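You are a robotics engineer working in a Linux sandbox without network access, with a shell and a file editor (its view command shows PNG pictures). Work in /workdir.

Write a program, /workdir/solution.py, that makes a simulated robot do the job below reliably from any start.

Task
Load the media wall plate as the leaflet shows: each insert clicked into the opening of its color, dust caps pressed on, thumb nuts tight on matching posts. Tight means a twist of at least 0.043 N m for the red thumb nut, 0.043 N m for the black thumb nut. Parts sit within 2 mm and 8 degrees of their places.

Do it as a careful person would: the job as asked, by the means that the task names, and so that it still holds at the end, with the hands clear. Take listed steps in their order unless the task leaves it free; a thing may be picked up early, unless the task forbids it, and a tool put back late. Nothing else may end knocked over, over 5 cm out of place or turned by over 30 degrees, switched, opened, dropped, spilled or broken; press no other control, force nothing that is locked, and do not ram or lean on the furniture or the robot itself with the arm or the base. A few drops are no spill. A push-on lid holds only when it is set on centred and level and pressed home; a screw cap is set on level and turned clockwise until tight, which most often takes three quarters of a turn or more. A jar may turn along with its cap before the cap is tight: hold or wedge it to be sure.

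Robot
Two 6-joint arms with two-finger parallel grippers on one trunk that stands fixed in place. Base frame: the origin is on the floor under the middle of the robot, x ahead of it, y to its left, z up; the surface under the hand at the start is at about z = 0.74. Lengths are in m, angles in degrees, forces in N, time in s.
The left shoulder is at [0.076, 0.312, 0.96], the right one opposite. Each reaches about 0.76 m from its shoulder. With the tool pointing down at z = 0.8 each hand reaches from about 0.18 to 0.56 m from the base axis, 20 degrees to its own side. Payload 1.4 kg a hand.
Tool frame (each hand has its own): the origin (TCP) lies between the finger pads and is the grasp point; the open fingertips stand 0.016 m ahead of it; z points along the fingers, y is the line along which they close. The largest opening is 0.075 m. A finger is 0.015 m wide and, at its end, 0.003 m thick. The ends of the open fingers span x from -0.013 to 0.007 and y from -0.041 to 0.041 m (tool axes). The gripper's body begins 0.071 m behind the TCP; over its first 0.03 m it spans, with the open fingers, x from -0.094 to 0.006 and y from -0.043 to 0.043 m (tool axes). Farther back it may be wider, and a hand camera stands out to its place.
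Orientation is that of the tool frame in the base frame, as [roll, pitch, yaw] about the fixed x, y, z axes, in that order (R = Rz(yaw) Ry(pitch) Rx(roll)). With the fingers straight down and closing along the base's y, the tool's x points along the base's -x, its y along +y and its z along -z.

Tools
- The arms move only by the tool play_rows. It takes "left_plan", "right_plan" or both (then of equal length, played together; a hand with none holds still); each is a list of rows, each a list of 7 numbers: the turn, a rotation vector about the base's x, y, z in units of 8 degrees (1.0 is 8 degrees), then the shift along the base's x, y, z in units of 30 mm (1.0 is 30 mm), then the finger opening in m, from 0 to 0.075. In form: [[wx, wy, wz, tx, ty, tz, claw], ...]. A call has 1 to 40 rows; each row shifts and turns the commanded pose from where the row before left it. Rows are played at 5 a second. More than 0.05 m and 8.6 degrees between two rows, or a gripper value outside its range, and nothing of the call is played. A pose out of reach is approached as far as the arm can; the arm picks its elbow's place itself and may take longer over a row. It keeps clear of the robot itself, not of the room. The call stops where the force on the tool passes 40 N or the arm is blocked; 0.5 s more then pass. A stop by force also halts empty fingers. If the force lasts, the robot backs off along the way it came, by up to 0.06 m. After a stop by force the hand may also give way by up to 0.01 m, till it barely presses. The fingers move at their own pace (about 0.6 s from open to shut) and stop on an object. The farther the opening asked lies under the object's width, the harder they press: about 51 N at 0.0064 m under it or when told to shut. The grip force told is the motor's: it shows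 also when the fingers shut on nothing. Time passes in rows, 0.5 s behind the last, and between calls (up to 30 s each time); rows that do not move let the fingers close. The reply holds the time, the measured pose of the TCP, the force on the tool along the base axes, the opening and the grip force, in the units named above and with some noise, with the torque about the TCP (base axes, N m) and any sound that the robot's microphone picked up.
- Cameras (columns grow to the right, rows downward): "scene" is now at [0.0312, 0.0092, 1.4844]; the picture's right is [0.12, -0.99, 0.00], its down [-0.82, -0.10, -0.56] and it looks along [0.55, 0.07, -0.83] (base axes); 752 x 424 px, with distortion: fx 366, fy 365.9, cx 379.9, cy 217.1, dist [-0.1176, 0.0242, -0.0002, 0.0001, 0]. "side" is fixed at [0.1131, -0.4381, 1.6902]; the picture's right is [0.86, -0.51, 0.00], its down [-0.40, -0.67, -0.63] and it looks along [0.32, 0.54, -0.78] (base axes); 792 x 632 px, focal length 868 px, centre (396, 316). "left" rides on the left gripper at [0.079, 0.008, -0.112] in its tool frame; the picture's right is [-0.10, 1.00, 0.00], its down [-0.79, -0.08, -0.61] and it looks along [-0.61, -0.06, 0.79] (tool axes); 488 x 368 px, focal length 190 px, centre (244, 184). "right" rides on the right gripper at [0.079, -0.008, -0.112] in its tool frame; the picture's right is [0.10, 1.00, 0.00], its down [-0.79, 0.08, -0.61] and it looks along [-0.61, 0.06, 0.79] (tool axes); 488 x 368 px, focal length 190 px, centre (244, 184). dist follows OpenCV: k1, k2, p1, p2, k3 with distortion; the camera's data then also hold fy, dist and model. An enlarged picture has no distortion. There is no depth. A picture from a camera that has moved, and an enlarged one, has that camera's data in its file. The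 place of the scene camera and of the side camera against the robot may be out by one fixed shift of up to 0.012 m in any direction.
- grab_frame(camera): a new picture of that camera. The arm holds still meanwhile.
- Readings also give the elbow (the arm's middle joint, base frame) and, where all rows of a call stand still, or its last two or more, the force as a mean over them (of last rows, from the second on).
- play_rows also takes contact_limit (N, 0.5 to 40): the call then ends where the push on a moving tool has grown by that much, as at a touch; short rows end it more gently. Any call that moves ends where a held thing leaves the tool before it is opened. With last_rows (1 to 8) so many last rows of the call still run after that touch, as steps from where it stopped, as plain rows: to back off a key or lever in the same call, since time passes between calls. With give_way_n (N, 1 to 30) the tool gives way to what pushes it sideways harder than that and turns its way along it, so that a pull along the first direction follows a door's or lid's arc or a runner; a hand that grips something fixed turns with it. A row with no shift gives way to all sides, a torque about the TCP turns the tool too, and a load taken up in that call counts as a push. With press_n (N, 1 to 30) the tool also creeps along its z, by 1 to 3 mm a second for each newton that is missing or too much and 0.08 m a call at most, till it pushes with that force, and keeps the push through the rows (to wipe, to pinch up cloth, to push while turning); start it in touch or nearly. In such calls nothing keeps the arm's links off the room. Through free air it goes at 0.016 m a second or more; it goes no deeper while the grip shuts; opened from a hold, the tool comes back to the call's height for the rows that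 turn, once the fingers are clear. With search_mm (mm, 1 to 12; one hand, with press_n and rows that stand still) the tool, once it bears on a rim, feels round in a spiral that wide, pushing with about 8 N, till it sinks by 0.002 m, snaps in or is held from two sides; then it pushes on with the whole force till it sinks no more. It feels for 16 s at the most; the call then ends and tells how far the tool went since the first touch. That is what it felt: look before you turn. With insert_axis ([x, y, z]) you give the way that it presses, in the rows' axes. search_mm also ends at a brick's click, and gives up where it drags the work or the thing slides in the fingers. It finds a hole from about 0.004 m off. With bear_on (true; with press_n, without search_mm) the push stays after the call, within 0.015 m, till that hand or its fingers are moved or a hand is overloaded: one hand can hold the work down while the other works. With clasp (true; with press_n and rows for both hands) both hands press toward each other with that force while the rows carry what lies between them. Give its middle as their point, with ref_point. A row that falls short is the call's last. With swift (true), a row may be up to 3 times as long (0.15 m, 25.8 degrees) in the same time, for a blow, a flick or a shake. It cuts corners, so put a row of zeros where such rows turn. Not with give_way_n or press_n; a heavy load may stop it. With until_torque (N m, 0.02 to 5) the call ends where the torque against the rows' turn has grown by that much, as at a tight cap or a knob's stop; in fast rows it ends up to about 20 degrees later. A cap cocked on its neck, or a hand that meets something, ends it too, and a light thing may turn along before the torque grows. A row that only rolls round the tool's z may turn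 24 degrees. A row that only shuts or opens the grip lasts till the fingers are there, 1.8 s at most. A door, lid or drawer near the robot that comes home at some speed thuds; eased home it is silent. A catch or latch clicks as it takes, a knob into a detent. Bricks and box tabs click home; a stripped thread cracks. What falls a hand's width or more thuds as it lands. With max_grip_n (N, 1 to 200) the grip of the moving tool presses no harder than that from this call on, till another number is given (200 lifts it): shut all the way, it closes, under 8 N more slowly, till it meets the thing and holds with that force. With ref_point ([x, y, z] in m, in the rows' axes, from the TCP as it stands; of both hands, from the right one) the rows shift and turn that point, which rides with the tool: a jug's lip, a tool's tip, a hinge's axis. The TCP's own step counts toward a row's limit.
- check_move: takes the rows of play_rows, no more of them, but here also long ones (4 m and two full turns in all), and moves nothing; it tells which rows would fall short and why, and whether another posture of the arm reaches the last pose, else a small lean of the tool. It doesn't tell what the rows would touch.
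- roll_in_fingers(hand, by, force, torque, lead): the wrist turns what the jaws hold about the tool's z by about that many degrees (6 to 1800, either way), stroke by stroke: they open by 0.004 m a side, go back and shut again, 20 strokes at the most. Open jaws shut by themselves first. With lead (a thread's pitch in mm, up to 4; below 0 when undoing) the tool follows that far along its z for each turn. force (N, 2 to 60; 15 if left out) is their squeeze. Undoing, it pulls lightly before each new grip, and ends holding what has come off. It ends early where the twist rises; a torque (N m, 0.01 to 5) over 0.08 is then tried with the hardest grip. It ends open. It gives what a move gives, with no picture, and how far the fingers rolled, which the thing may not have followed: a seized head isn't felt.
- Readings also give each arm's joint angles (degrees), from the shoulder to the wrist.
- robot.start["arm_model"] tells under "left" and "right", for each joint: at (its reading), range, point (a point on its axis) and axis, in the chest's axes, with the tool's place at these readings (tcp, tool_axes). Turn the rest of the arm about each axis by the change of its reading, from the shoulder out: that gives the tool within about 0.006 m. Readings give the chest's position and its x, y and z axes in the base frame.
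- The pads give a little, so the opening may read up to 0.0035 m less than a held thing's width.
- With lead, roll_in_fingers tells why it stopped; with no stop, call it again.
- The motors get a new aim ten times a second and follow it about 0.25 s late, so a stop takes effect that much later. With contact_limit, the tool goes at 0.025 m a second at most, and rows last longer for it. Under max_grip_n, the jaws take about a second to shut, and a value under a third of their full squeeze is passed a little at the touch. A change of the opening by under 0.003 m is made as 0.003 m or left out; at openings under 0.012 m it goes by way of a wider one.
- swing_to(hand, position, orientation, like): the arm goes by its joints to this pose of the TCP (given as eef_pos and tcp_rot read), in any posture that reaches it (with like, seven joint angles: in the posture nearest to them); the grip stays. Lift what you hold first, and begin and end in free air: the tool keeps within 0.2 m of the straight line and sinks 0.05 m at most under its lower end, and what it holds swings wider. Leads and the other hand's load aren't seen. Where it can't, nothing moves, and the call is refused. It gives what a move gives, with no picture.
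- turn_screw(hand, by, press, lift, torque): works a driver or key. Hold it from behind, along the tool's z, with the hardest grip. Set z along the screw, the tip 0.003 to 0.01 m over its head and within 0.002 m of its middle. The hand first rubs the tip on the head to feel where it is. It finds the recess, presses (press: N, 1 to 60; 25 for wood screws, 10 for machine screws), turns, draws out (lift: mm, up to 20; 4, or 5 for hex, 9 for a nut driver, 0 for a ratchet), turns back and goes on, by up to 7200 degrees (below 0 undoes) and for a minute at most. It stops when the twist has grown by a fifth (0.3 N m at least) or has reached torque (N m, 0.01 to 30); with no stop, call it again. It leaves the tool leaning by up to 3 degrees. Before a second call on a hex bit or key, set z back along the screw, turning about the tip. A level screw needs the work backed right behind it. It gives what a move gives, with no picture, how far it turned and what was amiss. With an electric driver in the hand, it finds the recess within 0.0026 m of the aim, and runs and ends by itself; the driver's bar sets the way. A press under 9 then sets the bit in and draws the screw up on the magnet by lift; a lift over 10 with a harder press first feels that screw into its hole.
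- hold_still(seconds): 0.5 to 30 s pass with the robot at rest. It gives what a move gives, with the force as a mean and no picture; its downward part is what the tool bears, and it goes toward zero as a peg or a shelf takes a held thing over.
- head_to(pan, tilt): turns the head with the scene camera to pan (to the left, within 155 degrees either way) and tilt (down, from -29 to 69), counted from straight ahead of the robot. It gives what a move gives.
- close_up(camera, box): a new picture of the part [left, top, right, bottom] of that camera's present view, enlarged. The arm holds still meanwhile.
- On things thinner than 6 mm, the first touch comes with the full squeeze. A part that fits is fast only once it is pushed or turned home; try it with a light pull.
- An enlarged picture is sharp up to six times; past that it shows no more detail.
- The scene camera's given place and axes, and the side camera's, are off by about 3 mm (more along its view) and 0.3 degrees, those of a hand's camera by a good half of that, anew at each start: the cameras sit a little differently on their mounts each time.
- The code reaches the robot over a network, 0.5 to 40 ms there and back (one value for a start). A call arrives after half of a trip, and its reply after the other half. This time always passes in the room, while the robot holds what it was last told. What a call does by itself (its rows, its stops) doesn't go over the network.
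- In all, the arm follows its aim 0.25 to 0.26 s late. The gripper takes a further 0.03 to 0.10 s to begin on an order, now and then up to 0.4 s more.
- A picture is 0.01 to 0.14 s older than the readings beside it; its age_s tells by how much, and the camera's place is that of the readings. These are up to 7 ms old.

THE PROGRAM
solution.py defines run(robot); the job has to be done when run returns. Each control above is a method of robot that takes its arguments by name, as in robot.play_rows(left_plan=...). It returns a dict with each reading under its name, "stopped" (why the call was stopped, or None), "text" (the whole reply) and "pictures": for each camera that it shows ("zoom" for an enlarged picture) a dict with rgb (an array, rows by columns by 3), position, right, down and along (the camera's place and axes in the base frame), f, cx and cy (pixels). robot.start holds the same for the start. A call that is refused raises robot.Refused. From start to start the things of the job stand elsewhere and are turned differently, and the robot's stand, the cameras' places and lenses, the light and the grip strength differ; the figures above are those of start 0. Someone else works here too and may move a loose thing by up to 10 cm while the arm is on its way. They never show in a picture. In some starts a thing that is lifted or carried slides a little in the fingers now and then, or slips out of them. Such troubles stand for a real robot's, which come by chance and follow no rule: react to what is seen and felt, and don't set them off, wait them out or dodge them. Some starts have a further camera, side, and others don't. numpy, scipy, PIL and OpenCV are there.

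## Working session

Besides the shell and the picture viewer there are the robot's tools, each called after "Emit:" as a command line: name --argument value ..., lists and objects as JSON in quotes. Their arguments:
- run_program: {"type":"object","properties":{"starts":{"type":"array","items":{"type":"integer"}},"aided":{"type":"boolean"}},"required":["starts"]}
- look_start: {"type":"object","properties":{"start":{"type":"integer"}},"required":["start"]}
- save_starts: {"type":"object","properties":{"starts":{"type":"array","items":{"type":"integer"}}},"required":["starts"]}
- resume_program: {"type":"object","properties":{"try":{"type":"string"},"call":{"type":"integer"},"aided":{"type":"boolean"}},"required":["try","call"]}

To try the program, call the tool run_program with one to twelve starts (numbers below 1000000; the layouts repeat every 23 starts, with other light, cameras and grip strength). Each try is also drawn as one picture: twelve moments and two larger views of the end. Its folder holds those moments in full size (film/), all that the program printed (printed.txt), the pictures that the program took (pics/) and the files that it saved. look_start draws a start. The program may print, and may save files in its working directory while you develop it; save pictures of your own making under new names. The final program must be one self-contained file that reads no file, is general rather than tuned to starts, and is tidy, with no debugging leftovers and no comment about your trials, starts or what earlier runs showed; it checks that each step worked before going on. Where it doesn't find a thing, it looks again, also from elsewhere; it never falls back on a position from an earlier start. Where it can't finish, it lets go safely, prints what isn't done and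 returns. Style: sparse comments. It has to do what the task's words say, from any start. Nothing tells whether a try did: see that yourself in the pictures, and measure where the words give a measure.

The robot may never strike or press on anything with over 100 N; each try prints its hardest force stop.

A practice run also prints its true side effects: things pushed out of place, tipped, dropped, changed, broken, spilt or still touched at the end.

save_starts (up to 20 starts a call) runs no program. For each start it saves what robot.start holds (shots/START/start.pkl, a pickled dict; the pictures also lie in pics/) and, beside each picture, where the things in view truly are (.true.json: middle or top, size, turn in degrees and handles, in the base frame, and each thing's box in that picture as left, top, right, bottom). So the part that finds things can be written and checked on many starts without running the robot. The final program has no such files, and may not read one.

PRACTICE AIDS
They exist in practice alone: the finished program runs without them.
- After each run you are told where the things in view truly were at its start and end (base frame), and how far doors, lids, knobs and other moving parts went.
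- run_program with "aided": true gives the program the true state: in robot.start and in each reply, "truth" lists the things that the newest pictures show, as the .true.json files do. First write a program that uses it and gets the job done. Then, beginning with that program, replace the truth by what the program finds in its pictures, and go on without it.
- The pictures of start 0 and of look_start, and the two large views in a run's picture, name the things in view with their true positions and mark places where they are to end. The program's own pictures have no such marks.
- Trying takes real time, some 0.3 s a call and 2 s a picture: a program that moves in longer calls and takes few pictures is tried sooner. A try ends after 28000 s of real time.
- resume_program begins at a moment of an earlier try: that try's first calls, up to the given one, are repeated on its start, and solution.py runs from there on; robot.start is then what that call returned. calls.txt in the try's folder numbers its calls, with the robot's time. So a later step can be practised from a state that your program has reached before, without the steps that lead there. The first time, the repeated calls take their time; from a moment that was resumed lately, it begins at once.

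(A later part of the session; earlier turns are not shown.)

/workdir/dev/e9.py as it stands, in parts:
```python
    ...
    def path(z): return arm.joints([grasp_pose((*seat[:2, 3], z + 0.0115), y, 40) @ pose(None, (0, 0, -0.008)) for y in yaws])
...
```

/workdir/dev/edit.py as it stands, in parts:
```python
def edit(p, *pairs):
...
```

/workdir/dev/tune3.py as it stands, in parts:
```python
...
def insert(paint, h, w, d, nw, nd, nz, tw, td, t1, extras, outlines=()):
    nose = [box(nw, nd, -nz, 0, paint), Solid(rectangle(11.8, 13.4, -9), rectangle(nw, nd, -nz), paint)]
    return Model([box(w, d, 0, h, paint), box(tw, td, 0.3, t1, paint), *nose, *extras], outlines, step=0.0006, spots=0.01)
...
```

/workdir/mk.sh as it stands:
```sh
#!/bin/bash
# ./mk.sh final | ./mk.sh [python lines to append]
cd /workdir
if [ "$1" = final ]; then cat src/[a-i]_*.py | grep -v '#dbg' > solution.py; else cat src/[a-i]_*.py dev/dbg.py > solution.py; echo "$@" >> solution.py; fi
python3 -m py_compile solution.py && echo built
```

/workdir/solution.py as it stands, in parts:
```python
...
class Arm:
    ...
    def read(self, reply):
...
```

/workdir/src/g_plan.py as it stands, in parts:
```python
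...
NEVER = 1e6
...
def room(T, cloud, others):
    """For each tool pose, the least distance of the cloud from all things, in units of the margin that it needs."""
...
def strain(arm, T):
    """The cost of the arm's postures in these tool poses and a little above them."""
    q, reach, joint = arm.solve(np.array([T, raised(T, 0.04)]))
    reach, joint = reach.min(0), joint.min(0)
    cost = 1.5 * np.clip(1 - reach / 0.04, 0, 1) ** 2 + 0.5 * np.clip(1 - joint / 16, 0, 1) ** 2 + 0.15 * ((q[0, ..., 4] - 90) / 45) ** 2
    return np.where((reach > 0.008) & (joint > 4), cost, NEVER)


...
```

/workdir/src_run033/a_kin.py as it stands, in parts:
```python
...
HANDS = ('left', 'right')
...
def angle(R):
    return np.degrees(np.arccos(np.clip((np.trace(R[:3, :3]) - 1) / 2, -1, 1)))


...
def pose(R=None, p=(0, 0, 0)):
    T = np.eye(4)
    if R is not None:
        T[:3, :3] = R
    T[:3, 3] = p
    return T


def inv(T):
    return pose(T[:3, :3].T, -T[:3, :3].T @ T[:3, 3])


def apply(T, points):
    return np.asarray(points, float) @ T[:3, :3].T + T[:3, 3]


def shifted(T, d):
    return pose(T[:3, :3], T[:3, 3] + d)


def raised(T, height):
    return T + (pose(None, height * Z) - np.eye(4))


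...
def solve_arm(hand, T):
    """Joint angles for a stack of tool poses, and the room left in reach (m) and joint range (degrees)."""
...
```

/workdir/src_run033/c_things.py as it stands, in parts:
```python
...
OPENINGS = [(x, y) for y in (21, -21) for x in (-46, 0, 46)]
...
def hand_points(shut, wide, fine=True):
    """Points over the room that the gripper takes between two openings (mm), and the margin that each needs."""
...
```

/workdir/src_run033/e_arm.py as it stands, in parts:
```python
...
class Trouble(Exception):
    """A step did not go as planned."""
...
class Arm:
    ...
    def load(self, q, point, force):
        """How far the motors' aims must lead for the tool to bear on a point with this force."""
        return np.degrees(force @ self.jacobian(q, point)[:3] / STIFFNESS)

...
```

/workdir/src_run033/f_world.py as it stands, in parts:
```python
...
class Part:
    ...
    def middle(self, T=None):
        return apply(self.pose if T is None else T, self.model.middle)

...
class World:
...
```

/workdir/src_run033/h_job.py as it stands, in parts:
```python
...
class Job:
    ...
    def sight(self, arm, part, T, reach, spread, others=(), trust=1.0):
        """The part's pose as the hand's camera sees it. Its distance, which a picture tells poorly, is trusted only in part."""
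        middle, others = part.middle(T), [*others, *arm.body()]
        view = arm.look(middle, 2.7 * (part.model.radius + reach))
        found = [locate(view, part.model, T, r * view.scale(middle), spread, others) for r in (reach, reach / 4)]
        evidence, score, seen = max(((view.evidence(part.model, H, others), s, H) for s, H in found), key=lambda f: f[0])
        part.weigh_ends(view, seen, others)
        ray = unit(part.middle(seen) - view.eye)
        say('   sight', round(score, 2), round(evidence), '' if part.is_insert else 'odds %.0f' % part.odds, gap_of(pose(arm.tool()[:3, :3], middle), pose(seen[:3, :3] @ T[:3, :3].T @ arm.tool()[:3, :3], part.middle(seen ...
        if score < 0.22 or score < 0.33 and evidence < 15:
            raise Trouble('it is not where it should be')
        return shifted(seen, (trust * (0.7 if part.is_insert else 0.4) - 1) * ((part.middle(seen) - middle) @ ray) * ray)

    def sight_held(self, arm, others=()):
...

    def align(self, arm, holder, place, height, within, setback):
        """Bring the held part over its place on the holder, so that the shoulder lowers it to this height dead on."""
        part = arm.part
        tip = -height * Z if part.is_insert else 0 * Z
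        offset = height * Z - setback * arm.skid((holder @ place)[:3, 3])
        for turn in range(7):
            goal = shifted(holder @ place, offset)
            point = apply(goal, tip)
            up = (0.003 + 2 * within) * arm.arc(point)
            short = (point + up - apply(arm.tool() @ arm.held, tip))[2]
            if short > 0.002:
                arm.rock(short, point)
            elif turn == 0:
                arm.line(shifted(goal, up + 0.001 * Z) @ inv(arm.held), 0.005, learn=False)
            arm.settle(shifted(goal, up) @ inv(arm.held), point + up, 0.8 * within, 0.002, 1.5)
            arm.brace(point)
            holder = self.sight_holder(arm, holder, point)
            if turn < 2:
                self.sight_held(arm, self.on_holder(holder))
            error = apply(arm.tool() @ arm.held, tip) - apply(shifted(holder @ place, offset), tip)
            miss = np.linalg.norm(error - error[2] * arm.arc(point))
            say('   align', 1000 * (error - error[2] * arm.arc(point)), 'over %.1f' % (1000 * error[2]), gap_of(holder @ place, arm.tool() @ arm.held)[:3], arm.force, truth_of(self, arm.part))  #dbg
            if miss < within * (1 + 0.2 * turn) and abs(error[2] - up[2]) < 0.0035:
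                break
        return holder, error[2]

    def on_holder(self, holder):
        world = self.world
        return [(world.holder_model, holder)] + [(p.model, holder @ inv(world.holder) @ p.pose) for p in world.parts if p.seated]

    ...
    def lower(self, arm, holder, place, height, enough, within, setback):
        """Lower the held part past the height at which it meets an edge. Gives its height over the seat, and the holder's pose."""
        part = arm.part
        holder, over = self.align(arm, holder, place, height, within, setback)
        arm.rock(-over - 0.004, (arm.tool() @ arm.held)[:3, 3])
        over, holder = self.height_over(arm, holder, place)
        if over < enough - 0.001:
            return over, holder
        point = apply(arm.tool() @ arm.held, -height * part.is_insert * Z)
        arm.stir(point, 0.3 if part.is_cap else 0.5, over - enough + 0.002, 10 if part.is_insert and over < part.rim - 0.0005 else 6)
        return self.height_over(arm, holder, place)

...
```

```bash
cd /workdir && cat > /tmp/e.py <<'EOF'
import sys; sys.path.insert(0, 'dev')
from edit import edit
edit('src/h_job.py',
("""        return shifted(seen, (trust * (0.7 if part.is_insert else 0.4) - 1) * ((part.middle(seen) - middle) @ ray) * ray)
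""", """        trust *= 0.7 if part.is_insert else 0.15 if part.is_nut and abs(ray @ T[:3, 2]) > 0.85 else 0.4
        return shifted(seen, (trust - 1) * ((part.middle(seen) - middle) @ ray) * ray)
"""),
("""    def align(self, arm, holder, place, height, within, setback):
""", """    def has_room(self, arm, T, holder):
        \"\"\"Whether the arm reaches T, and the gripper's body can come down to it.\"\"\"
        points, margins = hand_points(round(1000 * arm.gap), round(1000 * arm.gap))
        way, body = np.array([raised(T, height) for height in (0, 0.01, 0.02, 0.03)]), margins > 0.003
        return strain(arm, T) < NEVER and room(way, (points[body], margins[body]), self.on_holder(holder)).min() > 0.2

    def align(self, arm, holder, place, height, within, setback):
"""),
("""            point = apply(goal, tip)
            up = (0.003""", """            if not self.has_room(arm, goal @ inv(arm.held), holder):
                raise Trouble('it has turned too far in the fingers')
            point = apply(goal, tip)
            up = (0.003"""),
("""                break
        return holder, error[2]
""", """                break
        if miss > 0.006 or abs(error[2] - up[2]) > 0.01:
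            raise Trouble('the arm does not settle over its place')
        return holder, error[2]
"""),
("""        if over < enough - 0.001:
            return over, holder
""", """        if over < enough - 0.001 and not part.is_nut:
            return over, holder
"""),
("0.5, over - enough + 0.002, 10 if", "0.5, max(over - enough, 0) + 0.002, 10 if"),
)
EOF
python3 /tmp/e.py && diff src_run033/h_job.py src/h_job.py; diff src_run033/g_plan.py src/g_plan.py
```

```text
229c229,230
<         return shifted(seen, (trust * (0.7 if part.is_insert else 0.4) - 1) * ((part.middle(seen) - middle) @ ray) * ray)
---
>         trust *= 0.7 if part.is_insert else 0.15 if part.is_nut and abs(ray @ T[:3, 2]) > 0.85 else 0.4
>         return shifted(seen, (trust - 1) * ((part.middle(seen) - middle) @ ray) * ray)
304a306,311
>     def has_room(self, arm, T, holder):
>         """Whether the arm reaches T, and the gripper's body can come down to it."""
>         points, margins = hand_points(round(1000 * arm.gap), round(1000 * arm.gap))
>         way, body = np.array([raised(T, height) for height in (0, 0.01, 0.02, 0.03)]), margins > 0.003
>         return strain(arm, T) < NEVER and room(way, (points[body], margins[body]), self.on_holder(holder)).min() > 0.2
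> 
311a319,320
>             if not self.has_room(arm, goal @ inv(arm.held), holder):
>                 raise Trouble('it has turned too far in the fingers')
328a338,339
>         if miss > 0.006 or abs(error[2] - up[2]) > 0.01:
>             raise Trouble('the arm does not settle over its place')
351c362
<         if over < enough - 0.001:
---
>         if over < enough - 0.001 and not part.is_nut:
354c365
<         arm.stir(point, 0.3 if part.is_cap else 0.5, over - enough + 0.002, 10 if part.is_insert and over < part.rim - 0.0005 else 6)
---
>         arm.stir(point, 0.3 if part.is_cap else 0.5, max(over - enough, 0) + 0.002, 10 if part.is_insert and over < part.rim - 0.0005 else 6)
34c34
<     _, reach, joint = arm.solve(np.array([T, raised(T, 0.04)]))
---
>     q, reach, joint = arm.solve(np.array([T, raised(T, 0.04)]))
36c36
<     cost = 1.5 * np.clip(1 - reach / 0.04, 0, 1) ** 2 + 0.5 * np.clip(1 - joint / 16, 0, 1) ** 2
---
>     cost = 1.5 * np.clip(1 - reach / 0.04, 0, 1) ** 2 + 0.5 * np.clip(1 - joint / 16, 0, 1) ** 2 + 0.15 * ((q[0, ..., 4] - 90) / 45) ** 2
89c89
<         edge_on = 0.5 * (apply(seat, grasps[:, :3, :3] @ EYE + grasps[:, :3, 3])[:, 2] < PLATE_TOP + 0.02)
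---
>         edge_on = np.interp(apply(seat, grasps[:, :3, :3] @ EYE + grasps[:, :3, 3])[:, 2] - PLATE_TOP, (0.02, 0.08), (0.5, 0))
```

```bash
cd /workdir && cat dev/u.py | head -30 && cat > dev/t_room.py <<'EOF'
import sys, glob, pickle
sys.path.insert(0, 'dev')
from u import *
rows = []
for d in sorted(glob.glob('runs/03[23]_start*')):
    w = World()
    for p, i in zip(w.parts[:6], (0, 3, 1, 4, 2, 5)): p.place = pose(None, np.r_[OPENINGS[i], 0] / 1000)
    worst = {}
    for f in sorted(glob.glob(d + '/v*.pkl')):
        if not glob.glob(f[:-4] + '_holder.jpg'): continue
        s = pickle.load(open(f, 'rb'))[7]
        w.holder = s['holder']
        for p, T, k in zip(w.parts, s['poses'], s['seated']): p.pose, p.seated = T, k
        for hand, (q, tool, gap, i, held) in zip(HANDS, s['arms']):
            if i is None: continue
            part = w.parts[i]; T = tool @ held; seat = w.seat(part)
            if np.linalg.norm((T - seat)[:3, 3]) > 0.04: continue
            seat = min((seat @ S for S in part.spins), key=lambda S: angle(S @ inv(T)))
            G = raised(seat, part.rim - 0.0005) @ inv(held)
            points, margins = hand_points(round(1000 * gap), round(1000 * gap))
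            way, body = np.array([raised(G, h) for h in (0, 0.01, 0.02, 0.03)]), margins > 0.003
            r = room(way, (points[body], margins[body]), [(w.holder_model, w.holder)] + [(p.model, p.pose) for p in w.parts if p.seated]).min()
            _, reach, joint = solve_arm(hand, np.array([G, raised(G, 0.04)]))
            worst[i] = np.minimum(worst.get(i, 1e9), [r, 1000 * reach.min(), joint.min()])
    print(d[5:], ' '.join('%d:%s' % (i, np.round(v, 1)) for i, v in worst.items() if v[0] < 1.3 or v[1] < 15 or v[2] < 8))
EOF
python3 dev/t_room.py
```

```text
import pickle, glob, json, sys, time
for f in sorted(glob.glob('/workdir/src/[a-i]_*.py')): exec(compile(open(f).read(), f, 'exec'))
np.set_printoptions(precision=3, suppress=True, linewidth=200)
def stack(ims, cols):
    H = max(i.shape[0] for i in ims); W = max(i.shape[1] for i in ims)
    ims = [cv2.copyMakeBorder(i, 0, H - i.shape[0] + 2, 0, W - i.shape[1] + 2, cv2.BORDER_CONSTANT) for i in ims]
    while len(ims) % cols: ims.append(np.zeros_like(ims[0]))
    return np.vstack([np.hstack(ims[i:i + cols]) for i in range(0, len(ims), cols)])
def draw(view, items, others=(), im=None):
    im = np.ascontiguousarray(view.rgb[..., ::-1]).copy() if im is None else im
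    for model, T, col in items:
        for p in view.outline(model, T, [o for o in others if o[1] is not T])[1]:
            cv2.circle(im, tuple(np.round(p * 8).astype(int)), 4, col, -1, cv2.LINE_AA, 3)
    return im
032_start46 
032_start47 
032_start48 
032_start49 
032_start50 
032_start51 2:[ 3.2 10.1 13.7] 4:[ 3.2 13.1 20.8]
032_start52 4:[ 3.2 13.3  7.3] 5:[ 3.2 35.8  6.6]
032_start53 
032_start54 
032_start55 
032_start56 
032_start57 2:[ 3.2  7.6 10.6]
033_start58 2:[ 3.2  9.8 29.1] 8:[  3.2 -10.9  10.7] 9:[  3.2 -22.5  11.8]
033_start59 
033_start60 
033_start61 
033_start62 
033_start63 2:[ 3.2 -2.6  8.4] 8:[ 3.2  4.5 13.6]
033_start64 
033_start65 
033_start69 
033_start71 
033_start74 2:[ 3.2  1.1 14. ] 4:[ 3.2  9.  19.2]
033_start76 4:[ 3.2 13.8 38.3] 9:[-0.1 43.  16.3]
```

```bash
cd /workdir && cat > /tmp/e.py <<'EOF'
import sys; sys.path.insert(0, 'dev')
from edit import edit
edit('src/h_job.py',
('''"""Whether the arm reaches T, and the gripper's body can come down to it."""''', '''"""Whether the gripper's body can come down to T."""'''),
("return strain(arm, T) < NEVER and room(way,", "return room(way,"),
("self.on_holder(holder)).min() > 0.2", "self.on_holder(holder)).min() > 0.5"),
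)
EOF
python3 /tmp/e.py && cat src/b_shapes.py src/d_vision.py
```

```text
# ---------------------------------------------------------------- shapes


class Solid:
    """A convex body between two matching outlines."""

    def __init__(self, low, high, paint=None, round_=False, edges=True):
        low, high = np.asarray(low, float), np.asarray(high, float)
        n = len(low)
        self.points, self.paint = np.vstack([low, high]), paint
        self.middle = self.points.mean(0)
        self.radius = np.linalg.norm(self.points - self.middle, axis=1).max()
        self.faces = [[i, (i + 1) % n, n + (i + 1) % n, n + i] for i in range(n)] + [list(range(n)), list(range(n, 2 * n))]
        normals = []
        for face in self.faces:
            p = self.points[face]
            normal = unit(np.cross(p - p.mean(0), np.roll(p, -1, 0) - p.mean(0)).sum(0))
            normals.append(normal if normal @ (p.mean(0) - self.middle) > 0 else -normal)
        self.normals = np.array(normals)
        self.levels = (self.points @ self.normals.T).max(0)
        self.edges = []
        for i in range(n if edges else 0):
            j = (i + 1) % n
            self.edges += [(low[i], high[i], normals[(i - 1) % n], normals[i], round_),
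                           (low[i], low[j], normals[i], normals[n], edges == 'outline'),
                           (high[i], high[j], normals[i], normals[n + 1], edges == 'outline')]

    def pierced(self, points, ways, first, last):
        """Where lines through the points enter and leave the body, within these bounds."""
        rate = ways @ self.normals.T
        t = (self.levels - points @ self.normals.T) / np.where(np.abs(rate) < 1e-12, 1e-12, rate)
        return np.where(rate < 0, t, first).max(-1), np.where(rate >= 0, t, last).min(-1)

    def hides(self, points, eye):
        enter, leave = self.pierced(points, eye - points, 0, 1)
        return (leave - enter) * np.linalg.norm(eye - points, axis=1) > 3e-4

    def distance(self, points):
        return (points @ self.normals.T - self.levels).max(-1)


def rectangle(w, d, z, x=0.0, y=0.0):
    return np.array([[x + i * w / 2, y + j * d / 2, z] for i, j in ((-1, -1), (1, -1), (1, 1), (-1, 1))]) / 1000


def circle(d, z, x=0.0, y=0.0, n=20):
    a = np.arange(n) * 2 * np.pi / n
    return np.c_[x + d / 2 * np.cos(a), y + d / 2 * np.sin(a), np.full(n, z)] / 1000


def box(w, d, z0, z1, paint=None, x=0.0, y=0.0, **k):
    return Solid(rectangle(w, d, z0, x, y), rectangle(w, d, z1, x, y), paint, **k)


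def rod(d, z0, z1, paint=None, top=None, **k):
    return Solid(circle(d, z0), circle(top or d, z1), paint, round_=True, **k)


class Model:
    """Solids and drawn outlines, sampled along their edges and over their faces."""

    def __init__(self, solids, outlines=(), step=0.001, spots=None):
        self.solids, self.outlines, self.step = solids, [outline for outline, _ in outlines], step
        self.points = np.vstack([s.points for s in solids])
        self.low, self.high = self.points.min(0), self.points.max(0)
        self.middle = (self.low + self.high) / 2
        self.radius = np.linalg.norm(self.points - self.middle, axis=1).max()
        edges = [e for s in solids for e in s.edges]
        for outline, normal in outlines:
            edges += [(a, b, normal, normal, False) for a, b in zip(outline, np.roll(outline, -1, 0))]
        rows = []
        for a, b, na, nb, smooth in edges:
            n = max(1, int(np.linalg.norm(b - a) / step))
            rows += [[*(a + (b - a) * (i + 0.5) / n), *unit(b - a), *na, *nb, smooth] for i in range(n)]
        rows = np.array(rows).reshape(-1, 13)
        rows = rows[np.sort(np.unique(np.round(rows[:, :3], 5), axis=0, return_index=True)[1])]
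        rows = rows[self.distance(rows[:, :3]) > -5e-5]
        self.at, self.way, self.na, self.nb = (rows[:, i:i + 3] for i in (0, 3, 6, 9))
        self.smooth = rows[:, 12] > 0
        self.spacing = spots or 2 * step
        self.spot, self.spot_normal, self.spot_paint = self.cover(self.spacing)

    def cover(self, step):
        rng, points, normals, paints = np.random.default_rng(0), [], [], []
        for s in self.solids:
            for face, normal in zip(s.faces, s.normals):
                p = s.points[face]
                area = np.linalg.norm(np.cross(p - p[0], np.roll(p, -1, 0) - p[0]).sum(0)) / 2
                for _ in range(int(area / step ** 2 + rng.random())):
                    i, u, v = rng.integers(len(p)), rng.random(), np.sqrt(rng.random())
                    q = p.mean(0) + 0.9 * v * (u * p[i] + (1 - u) * p[i - 1] - p.mean(0))
                    points.append(q), normals.append(normal), paints.append(s.paint or '')
        points, normals = np.array(points).reshape(-1, 3), np.array(normals).reshape(-1, 3)
        free = self.distance(points + 2e-4 * normals) > 0
        return points[free], normals[free], np.array(paints)[free]

    def distance(self, points):
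        return np.min([s.distance(points) for s in self.solids], axis=0)

    def hides(self, points, eye):
        hidden = np.zeros(len(points), bool)
        for s in self.solids:
            hidden |= s.hides(points, eye)
        return hidden

    def edges_seen(self, eye):
        ray = eye - self.at
        ray /= np.linalg.norm(ray, axis=1)[:, None]
        a, b = (self.na * ray).sum(1), (self.nb * ray).sum(1)
        outline = (a > 0) != (b > 0)
        i = np.flatnonzero(outline | (~self.smooth & (np.minimum(a, b) > 0.12)))
        return i[~self.hides(self.at[i] + 5e-5 * (self.na[i] + self.nb[i]), eye)]

    def spots_seen(self, eye):
        ray = eye - self.spot
        facing = (self.spot_normal * ray).sum(1) / np.linalg.norm(ray, axis=1)
        i = np.flatnonzero(facing > 0.15)
        i = i[~self.hides(self.spot[i] + 1e-4 * self.spot_normal[i], eye)]
        return i, facing[i]


class Group:
    """Several placed models, fitted as one."""

    def __init__(self, members, origin):
        self.members = [(model, inv(origin) @ T) for model, T in members]
        self.at = np.vstack([apply(T, model.at) for model, T in self.members])
        self.way = np.vstack([model.way @ T[:3, :3].T for model, T in self.members])

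    def edges_seen(self, eye):
        seen, first = [], 0
        for model, T in self.members:
            i = first + model.edges_seen(apply(inv(T), eye))
            seen.append(i[in_sight(self.at[i], eye, [m for m in self.members if m[1] is not T])])
            first += len(model.at)
        return np.concatenate(seen)


def in_sight(points, eye, others):
    free = np.ones(len(points), bool)
    if len(points):
        middle = points.mean(0)
        reach, line = np.linalg.norm(points - middle, axis=1).max(), unit(eye - middle)
        for model, T in others:
            d = apply(T, model.middle) - middle
            if np.linalg.norm(d - max(d @ line, 0) * line) < reach + model.radius:
                free &= ~model.hides(apply(inv(T), points + 4e-4 * line), apply(inv(T), eye))
    return free


def clearance(points, others, most=0.03):
    """Distance of each point from the nearest of the placed models."""
    flat = points.reshape(-1, 3)
    gap = np.full(len(flat), most)
    for model, T in others:
        local = apply(inv(T), flat)
        near = ((local > model.low - most) & (local < model.high + most)).all(1)
        if near.any():
            gap[near] = np.minimum(gap[near], model.distance(local[near]))
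    return gap.reshape(points.shape[:-1])


class Wire:
    """Lines that are always in view."""

    def __init__(self, lines, samples=14):
        steps = (np.arange(samples)[:, None] + 0.5) / samples
        pairs = [(a, b) for line in lines for a, b in zip(line, line[1:])]
        self.at = np.vstack([a + (b - a) * (0.15 + 0.7 * steps) for a, b in pairs])
        self.way = np.repeat([unit(b - a) for a, b in pairs], samples, axis=0)

    def edges_seen(self, eye):
        return np.arange(len(self.at))


# ---------------------------------------------------------------- vision

# Hue and its spread (degrees), then the ranges of saturation and brightness of faces that look sideways and up.
PAINTS = {
    'red': (4, 10, (0.45, 1, 0.14, 2), (0.45, 1, 0.4, 2)),
    'orange': (22, 5, (0.62, 1, 0.25, 2), (0.5, 1, 0.4, 2)),
    'blue': (222, 12, (0.28, 1, 0.15, 0.55), (0.4, 1, 0.3, 0.72)),
    'brass': (40, 12, (0.45, 1, 0.15, 2), (0.3, 1, 0.3, 2)),
    'white': (0, 360, (0, 0.2, 0.24, 2), (0, 0.06, 0.74, 2)),
    'grey': (0, 360, (0, 0.2, 0.2, 0.45), (0, 0.09, 0.42, 0.73)),
    'black': (0, 360, (0, 0.4, 0, 0.16), (0, 0.06, 0.17, 0.43)),
    'hole': (0, 360, (0, 1, 0, 0.12), (0, 1, 0, 0.2)),
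}


def within(value, low, high, soft):
    return np.exp(-(np.maximum(np.maximum(low - value, value - high), 0) / soft) ** 2)


def likeness(rgb, paint, lit=True):
    """How well white-balanced colours pass for this paint, from 0 to 1."""
    hue, spread, *ranges = PAINTS[paint]
    h, s, v = cv2.split(cv2.cvtColor(rgb.astype(np.float32), cv2.COLOR_RGB2HSV))
    doubt = 0.008 / (v + 0.02)
    return (within(np.abs((h - hue + 180) % 360 - 180), 0, spread / 2, spread / 2 + 40 * doubt / (s + 0.05))
            * within(s, *ranges[int(lit)][:2], 0.035 + 0.1 * s + doubt) * within(v, *ranges[int(lit)][2:], 0.03 + 0.07 * v))


def camera_of(picture):
    u, _, v = np.linalg.svd(np.c_[picture['right'], picture['down'], picture['along']])
    return pose(u @ v, picture['position'])


class View:
    """A picture without distortion, with the camera's pose in the frame in which things are fitted."""

    def __init__(self, picture, camera, white=(255, 255, 255), shaded=False):
        self.rgb, self.camera, self.white, self.shaded = picture['rgb'], camera, np.float32(white), shaded
        self.f, self.centre = picture['f'], np.array([picture['cx'], picture['cy']]) - 0.5
        self.size = np.array(self.rgb.shape[1::-1])
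        soft = cv2.GaussianBlur(np.sqrt(self.rgb.astype(np.float32) + 4), (0, 0), 1.0)
        grey = soft.mean(2, keepdims=True)
        soft = grey + 1.6 * (soft - grey)
        self.gx, self.gy = (cv2.Sobel(soft, cv2.CV_32F, i, 1 - i, ksize=3) / 8 for i in (1, 0))
        self.grain = float(np.median(np.sqrt((self.gx ** 2 + self.gy ** 2).mean(2))))
        self.maps = {}

    @property
    def eye(self):
        return self.camera[:3, 3]

    def project(self, points):
        p = apply(inv(self.camera), points)
        return self.centre + self.f * p[..., :2] / np.maximum(p[..., 2:], 1e-3)

    def ray(self, uv):
        d = (np.asarray(uv, float) - self.centre) / self.f
        return np.concatenate([d, np.ones_like(d[..., :1])], -1) @ self.camera[:3, :3].T

    def on_level(self, uv, z):
        d = self.ray(uv)
        return self.eye + d * (z - self.eye[2]) / np.minimum(d[..., 2:], -1e-3)

    def scale(self, point):
        """Pixels to the metre at this point."""
        return self.f / max(apply(inv(self.camera), point)[2], 0.02)

    def inside(self, uv, border=3):
        return ((uv > border) & (uv < self.size - 1 - border)).all(-1)

    def grid(self, shrink):
        return np.stack(np.meshgrid(*(np.arange(0, n, shrink) for n in self.size)), -1)

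    def crop(self, point, width, scale):
        """The part of the picture about a point, with so many pixels to the metre at most."""
        half, uv = width / 2 * self.scale(point), np.clip(self.project(point), 8, self.size - 8)
        low, high = np.maximum(uv - half, 0).astype(int), np.minimum(uv + half, self.size).astype(int)
        k = min(1.0, scale / self.scale(point))
        rgb = cv2.resize(self.rgb[low[1]:high[1], low[0]:high[0]], None, fx=k, fy=k, interpolation=cv2.INTER_AREA)
        cx, cy = (self.centre + 0.5 - low) * k
        return View({'rgb': rgb, 'f': self.f * k, 'cx': cx, 'cy': cy}, self.camera, self.white, self.shaded)

    def colour(self, points):
        u, v = np.clip(np.round(self.project(points)), 0, self.size - 1).astype(int).T
        return np.median(self.rgb[v, u], axis=0)

    def painted(self, paint, lit=True):
        if (paint, lit) not in self.maps:
            rgb = self.rgb / self.white
            rgb = cv2.GaussianBlur(np.where(self.rgb > 248, rgb.max(2, keepdims=True), rgb), (0, 0), 1.0)
            self.maps[paint, lit] = np.max([likeness(gain * rgb, paint, lit) for gain in (1, 1.5, 2.2, 3.2)[:1 + self.shaded * (2 + lit)]], axis=0)
        return self.maps[paint, lit]

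    def corners(self, mask, blur):
        """How much sharp edges of several directions gather about each pixel."""
        square = (self.gx ** 2 + self.gy ** 2).mean(2)
        weight = mask * square / (square ** 2 + 0.4 ** 4)
        xx, xy, yy = (cv2.GaussianBlur(np.float32(weight * (a * b).mean(2)), (0, 0), blur)
                      for a, b in ((self.gx, self.gx), (self.gx, self.gy), (self.gy, self.gy)))
        return np.sqrt(np.maximum((xx + yy) / 2 - np.hypot((xx - yy) / 2, xy), 0))

    def covered(self, outlines, grow=1):
        """Mask of the pixels within these outlines."""
        mask = np.zeros(self.rgb.shape[:2], np.uint8)
        for points in outlines:
            if apply(inv(self.camera), points)[:, 2].min() > 0.02:
                cv2.fillConvexPoly(mask, cv2.convexHull(np.round(self.project(points)).astype(np.int32)), 1)
        return cv2.dilate(mask, np.ones((2 * grow + 1,) * 2, np.uint8)) > 0

    def traced(self, placed):
        """Mask of the pixels on the edges of these models."""
        mask = np.zeros(self.rgb.shape[:2], np.uint8)
        for model, T in placed:
            _, uv, normal = self.outline(model, T)
            along = normal[:, ::-1] * [1, -1] * 0.6 * model.step * self.scale(T[:3, 3])
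            cv2.polylines(mask, np.round(np.stack([uv - along, uv + along], 1)).astype(np.int32), False, 1, 2)
        return mask > 0

    def outline(self, model, T, others=(), crop=True):
        """The model's edge samples in view: their numbers, pixels and normals."""
        i = model.edges_seen(apply(inv(T), self.eye))
        points = apply(T, model.at[i])
        uv = self.project(points)
        way = self.project(points + 1e-4 * model.way[i] @ T[:3, :3].T) - uv
        length = np.linalg.norm(way, axis=1)
        depth = apply(inv(self.camera), points)[:, 2]
        keep = (depth > 0.02) & (length * depth > 0.15e-4 * self.f) & in_sight(points, self.eye, others)
        if crop:
            keep &= self.inside(uv)
        return i[keep], uv[keep], way[keep, ::-1] * [1, -1] / length[keep, None]

    def surface(self, model, T, others=()):
        """The model's face samples in view: their pixels, paints, whether they face up, and their areas (mm²)."""
        i, facing = model.spots_seen(apply(inv(T), self.eye))
        points = apply(T, model.spot[i])
        keep = in_sight(points, self.eye, others)
        i, area = i[keep], facing[keep] * (1000 * model.spacing) ** 2
        return self.project(points[keep]), model.spot_paint[i], model.spot_normal[i] @ T[2, :3] > 0.75, area

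    def contrast(self, uv, normal, offsets):
        """How much the picture looks like an edge at these offsets across each sample, from 0 to 1, and the slope."""
        along = normal[:, ::-1] * [1, -1]
        gx = gy = 0
        for t in (-2, 0, 2):
            at = ((uv + t * along)[:, None] + offsets[None, :, None] * normal[:, None]).astype(np.float32)
            gx = gx + cv2.remap(self.gx, at, None, cv2.INTER_LINEAR) / 3
            gy = gy + cv2.remap(self.gy, at, None, cv2.INTER_LINEAR) / 3
        n = normal[:, None, None]
        across = ((gx * n[..., 0] + gy * n[..., 1]) ** 2).mean(2)
        aside = ((gx * n[..., 1] - gy * n[..., 0]) ** 2).mean(2)
        clean = np.maximum(across - 3 * aside, 0)
        return clean / (clean + (0.07 + 1.5 * self.grain) ** 2 + 3 * aside), np.sqrt(across)

    def crests(self, uv, normal, reach):
        offsets = np.arange(-reach - 1, reach + 2.0)
        worth, slope = self.contrast(uv, normal, offsets)
        a, b, c = slope[:, :-2], slope[:, 1:-1], slope[:, 2:]
        near = cv2.dilate(slope, np.ones((1, 7), np.uint8))[:, 1:-1]
        worth = np.where((b >= a) & (b > c), worth[:, 1:-1] * np.minimum(1, 2.5 * b / (near + 1e-6)) ** 2, 0)
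        return offsets[1:-1] + 0.5 * (a - c) / np.minimum(a - 2 * b + c, -1e-6) * (worth > 0), worth

    def matches(self, model, T, others=(), slack=1.0, taken=None):
        """For each edge sample in view, how well the picture bears it out."""
        i, uv, normal = self.outline(model, T, others)
        if len(i) < 8:
            return np.zeros(0)
        place, worth = self.crests(uv, normal, int(2 * slack + 1))
        found = (worth * np.exp(-0.5 * (place / slack) ** 2)).max(1)
        return found if taken is None else np.where(taken[tuple(np.round(uv[:, ::-1]).astype(int).T)], np.minimum(found, 0.25), found)

    def agreement(self, model, T, others=(), slack=1.0):
        found = self.matches(model, T, others, slack)
        return float(found.sum() / max(len(found), 25))

    def evidence(self, model, T, others, taken=None):
        """The weight of the edges and colours that speak for this pose, less those against it."""
        taken = np.zeros(self.rgb.shape[:2], bool) if taken is None else taken
        uv, paint, lit, area = self.surface(model, T, others)
        total, inside = 0.0, self.inside(uv, 0)
        u, v = np.round(uv[inside]).astype(int).T
        for key in set(zip(paint, lit)):
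            mine = ((paint == key[0]) & (lit == key[1]))[inside]
            total += area[inside][mine] @ self.vote(key, taken)[v[mine], u[mine]]
        return total + (self.matches(model, T, others, max(1.0, self.scale(T[:3, 3]) / 3500), taken) - 0.25).sum()

    def vote(self, key, taken):
        like = self.painted(*key)
        return np.where(taken, np.minimum(like - 0.7, 0), like - 0.6) * (0.4 if key[1] else 0.25)

    def pulls(self, model, T, others, width):
        """For each edge sample, how a turn and a shift of the model move it, and the edges found across it."""
        i, uv, normal = self.outline(model, T, others)
        if len(i) < 12:
            return None
        M = inv(self.camera) @ T
        p = apply(M, model.at[i])
        pull = np.c_[normal, -(normal * p[:, :2]).sum(1) / p[:, 2]] * (self.f / p[:, 2:]) @ M[:3, :3]
        return np.c_[np.cross(model.at[i], pull), pull], *self.crests(uv, normal, width)

    def coarse(self, shrink):
        """Maps of the edges that run in each of eight directions."""
        if shrink not in self.maps:
            layers = []
            for a in np.arange(8) * np.pi / 8:
                across = ((self.gx * np.cos(a) + self.gy * np.sin(a)) ** 2).mean(2)
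                aside = ((self.gx * np.sin(a) - self.gy * np.cos(a)) ** 2).mean(2)
                clean = np.maximum(across - 4 * aside, 0).astype(np.float32)
                edge = np.sqrt(clean / (clean + np.float32(0.15 + 2 * self.grain) ** 2))
                edge = cv2.dilate(cv2.blur(edge, (3, 3)), np.ones((shrink | 1,) * 2, np.uint8))
                layers.append(cv2.GaussianBlur(edge, (0, 0), 0.6 * shrink)[::shrink, ::shrink])
            self.maps[shrink] = np.array(layers) - 0.6 * np.mean(layers, axis=0)
        return self.maps[shrink]

    def edge_terms(self, model, T, others=(), most=140):
        """A template of the model's edges: layer, pixel and weight of each term."""
        _, uv, normal = self.outline(model, T, others, crop=False)
        seen = np.flatnonzero(self.inside(uv, -20))
        pick = seen[np.linspace(0, len(seen) - 1, min(most, len(seen))).astype(int)]
        bins = np.round(np.arctan2(normal[pick, 1], normal[pick, 0]) * 8 / np.pi).astype(int) % 8
        return bins, uv[pick], np.full(len(pick), len(seen) / max(len(pick), 1))

    def swung(self, T, point, shift):
        """The pose turned about the camera so that the point moves by this shift in the picture."""
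        a, b = unit(point - self.eye), unit(self.ray(self.project(point) + shift))
        return pose(rot(np.cross(a, b), between(a, b)), self.eye) @ pose(None, -self.eye) @ T


class Slider:
    """Finds the shift at which a template gathers the most from a stack of maps."""

    def __init__(self, layers, shrink, reach, drag=0.0):
        self.shrink, self.r = shrink, int(np.ceil(reach / shrink))
        square = np.linspace(-1, 1, 2 * self.r + 1) ** 2
        self.worth = 1 - drag * (square + square[:, None])
        padded = np.pad(np.float32(layers), ((0, 0), *[(2 * self.r + 1,) * 2] * 2))
        self.windows = np.lib.stride_tricks.sliding_window_view(padded, (2 * self.r + 1,) * 2, (1, 2))

    def best(self, layer, uv, weight):
        u, v = np.clip(np.round(uv / self.shrink).astype(int) + self.r + 1, 0, np.array(self.windows.shape[2:0:-1]) - 1).T
        total = np.tensordot(np.float32(weight), self.windows[layer, v, u], 1) * self.worth
        row, column = np.unravel_index(total.argmax(), total.shape)
        return float(total.max()), (np.array([column, row]) - self.r) * self.shrink


def spread_of(turn, shift):
    return np.diag(np.r_[np.radians(np.ones(3) * turn), np.ones(3) * shift / 1000] ** 2)


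def fit(views, model, T, spread, others=(), reach=8, about=None):
    """Pull the model onto the edges. spread is the covariance of its turn and shift from the expected pose."""
    about = T if about is None else about
    axes = np.kron(np.eye(2), about[:3, :3])
    prior = axes.T @ np.linalg.inv(spread) @ axes
    for width in [w for w in (24, 16, 10, 6, 4) if w <= reach] + [3, 2]:
        found = [p for p in (view.pulls(model, T, others, width) for view in views) if p]
        off, step = inv(about) @ T, np.zeros(6)
        off = np.r_[rotvec(off[:3, :3]), off[:3, 3]]
        for sigma in np.maximum(np.array([0.6, 0.45, 0.35, 0.3]) * width, 0.7):
            A, b = prior.copy(), -prior @ off
            for J, place, worth in found:
                w = worth * np.exp(-0.5 * ((place - (J @ step)[:, None]) / sigma) ** 2)
                total = w.sum(1)
                weight = total / (total + 0.25) / max(sigma, 1.0) ** 2 * min(1.0, 40 / len(J))
                A += J.T @ (J * weight[:, None])
                b += J.T @ (weight * (w * place).sum(1) / (total + 1e-9))
            step = np.linalg.solve(A, b)
        T = T @ twist(step)
    return T


def locate(view, model, T, reach, spread, others=(), turns=(0,), scales=(1,), drag=0.0):
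    """Find a thing whose picture is out by up to reach pixels. Gives how well it agrees, and its pose."""
    middle, slider, found = T[:3, 3], Slider(view.coarse(4), 4, reach, 0.1), []
    for turn, scale in itertools.product(turns, scales):
        H = pose(rot(middle - view.eye, turn) @ T[:3, :3], view.eye + (middle - view.eye) * scale)
        terms = view.edge_terms(model, H, others)
        total, shift = slider.best(*terms)
        found.append((total / max(terms[2].sum(), 1), view.swung(H, H[:3, 3], shift)))
    fits = []
    for H in [T] + [H for _, H in sorted(found, key=lambda f: -f[0])[:3]]:
        for width in (16, 4):
            H = fit([view], model, H, spread, others, width)
        fits.append((view.agreement(model, H, others), H))
    return max(fits, key=lambda f: f[0] - drag * np.sum((f[1][:3, 3] - middle) ** 2))


def zoom(robot, name, lens, camera, point, width):
    """An enlarged picture that is about this wide at the point."""
    p = apply(inv(camera), point)
    size = np.array(lens['rgb'].shape[1::-1], float)
    x = p[:2] / max(p[2], 0.02)
    if lens.get('dist') is not None:
        x = x * (1 + lens['dist'][0] * (x @ x) + lens['dist'][1] * (x @ x) ** 2)
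    half = size / 2 * np.clip(width * lens['f'] / max(p[2], 0.02) / size[0], 1 / 6, 1)
    middle = np.clip(np.array([lens['cx'], lens['cy']]) + lens['f'] * x, half, size - half)
    area = [int(round(v)) for v in (*(middle - half), *(middle + half))]
    return robot.close_up(camera=name, box=area)['pictures']['zoom']
```

```bash
cd /workdir && ./mk.sh final && wc solution.py && cat > dev/unused.py <<'EOF'
import ast, re, collections, builtins
src = open('solution.py').read(); tree = ast.parse(src)
loads = collections.Counter(n.id for n in ast.walk(tree) if isinstance(n, ast.Name) and isinstance(n.ctx, ast.Load))
attrs = collections.Counter(n.attr for n in ast.walk(tree) if isinstance(n, ast.Attribute) and isinstance(n.ctx, ast.Load))
defined = set()
for n in tree.body:
    if isinstance(n, (ast.FunctionDef, ast.ClassDef)): names = [n.name]
    elif isinstance(n, ast.Assign): names = [m.id for t in n.targets for m in ast.walk(t) if isinstance(m, ast.Name)]
    elif isinstance(n, (ast.Import, ast.ImportFrom)): names = [a.asname or a.name for a in n.names]
    else: names = []
    defined |= set(names)
    for k in names:
        if not loads[k]: print('unused global', k)
for c in [n for n in tree.body if isinstance(n, ast.ClassDef)]:
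    for m in c.body:
        if isinstance(m, ast.FunctionDef) and not attrs[m.name] and not m.name.startswith('__'): print('unused method', c.name, m.name)
for a in {n.attr for n in ast.walk(tree) if isinstance(n, ast.Attribute) and isinstance(n.ctx, ast.Store)}:
    if not attrs[a]: print('attr never read', a)
stored = {n.attr for n in ast.walk(tree) if isinstance(n, ast.Attribute) and isinstance(n.ctx, ast.Store)} | {n.name for n in ast.walk(tree) if isinstance(n, ast.FunctionDef)}
for n in ast.walk(tree):
    if isinstance(n, ast.Attribute) and isinstance(n.value, ast.Name) and n.value.id in ('self', 'arm', 'part', 'world', 'job') and n.attr not in stored: print('attr never set', n.attr, n.lineno)
for f in [n for n in ast.walk(tree) if isinstance(n, ast.FunctionDef)]:
    st = {m.id for m in ast.walk(f) if isinstance(m, ast.Name) and isinstance(m.ctx, ast.Store)} | {a.arg for m in ast.walk(f) if isinstance(m, ast.arguments) for a in m.args + m.kwonlyargs + [x for x in (m.vararg, m.kwarg) if x]} | {m.name for m in ast.walk(f) if isinstance(m, ast.ExceptHandler) and m.name} | {m.name for m in ast.walk(f) if isinstance(m, ast.FunctionDef) and m is not f}
    ld = {m.id for m in ast.walk(f) if isinstance(m, ast.Name) and isinstance(m.ctx, ast.Load)}
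    for k in st - ld - {'_', 'self'}: print('unused local', f.name, k)
    if f in tree.body or any(f in c.body for c in tree.body if isinstance(c, ast.ClassDef)):
        for k in ld - st - defined - set(dir(builtins)): print('undefined', f.name, k)
# parameters with defaults that no call overrides
calls = collections.defaultdict(list)
for n in ast.walk(tree):
    if isinstance(n, ast.Call): calls[n.func.id if isinstance(n.func, ast.Name) else getattr(n.func, 'attr', '')].append(n)
for c in [tree] + [n for n in tree.body if isinstance(n, ast.ClassDef)]:
    for f in [n for n in c.body if isinstance(n, ast.FunctionDef)]:
        args = [a.arg for a in f.args.args if a.arg != 'self']; name = c.name if f.name == '__init__' else f.name
        for a in args[len(args) - len(f.args.defaults):]:
            if not any(len(k.args) > args.index(a) or any(isinstance(x, ast.Starred) for x in k.args) or any(w.arg in (a, None) for w in k.keywords) for k in calls[name]): print('default never overridden', name, a)
print('longest line', max(map(len, src.split('\n'))), 'over 150:', sum(len(l) > 150 for l in src.split('\n')))
EOF
python3 dev/unused.py; grep -n "#" solution.py | cut -c1-170
```

```text
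built
  1942  13260 103569 solution.py
attr never read kind
unused local edges_seen eye
default never overridden circle x
default never overridden circle y
default never overridden circle n
default never overridden covered grow
default never overridden recognise reach
default never overridden pinch count
longest line 173 over 150: 3
115:# ---------------------------------------------------------------- shapes
290:# ---------------------------------------------------------------- the things of the job
294:# The colour of each opening's label, relative to that of the plate.
363:# Sections of a finger: z, least x, most x and thickness in the tool frame (mm).
397:# ---------------------------------------------------------------- vision
399:# Hue and its spread (degrees), then the ranges of saturation and brightness of faces that look sideways and up.
696:# ---------------------------------------------------------------- arms
699:FRICTION = np.array([[0.4, 1.55, 0.9, 1.3, 1.1, 0.9], [-0.4, -2, -1.25, -1.35, -1.1, -0.9]])  # Degrees by which each joint trails its aim, either way.
702:STRETCHED = 55  # Under this elbow angle the arm follows quick steps badly.
709:MISHAPS = (Trouble, ValueError, cv2.error)  # The last two come of a fit that has nothing to hold on to.
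802:        shifts = np.diff([T[:3, 3].round(4) for T in poses], axis=0)  # The robot rounds each shift, and that must not add up.
918:# ---------------------------------------------------------------- what lies where
943:        # Its heights over the seat where it meets the rim, and under which it has surely entered.
1197:# ---------------------------------------------------------------- planning
1359:# ---------------------------------------------------------------- the job
1382:    # ------------------------------------------------------------ moving
1426:    # ------------------------------------------------------------ seeing
1593:        if ray[2] > -0.22:  # Seen edge-on, the plate does not show its distance.
1601:    # ------------------------------------------------------------ taking and leaving
1646:    # ------------------------------------------------------------ mounting
1797:        for i in (0, steps // 2, steps):  # The arm's error changes along the sweep.
```

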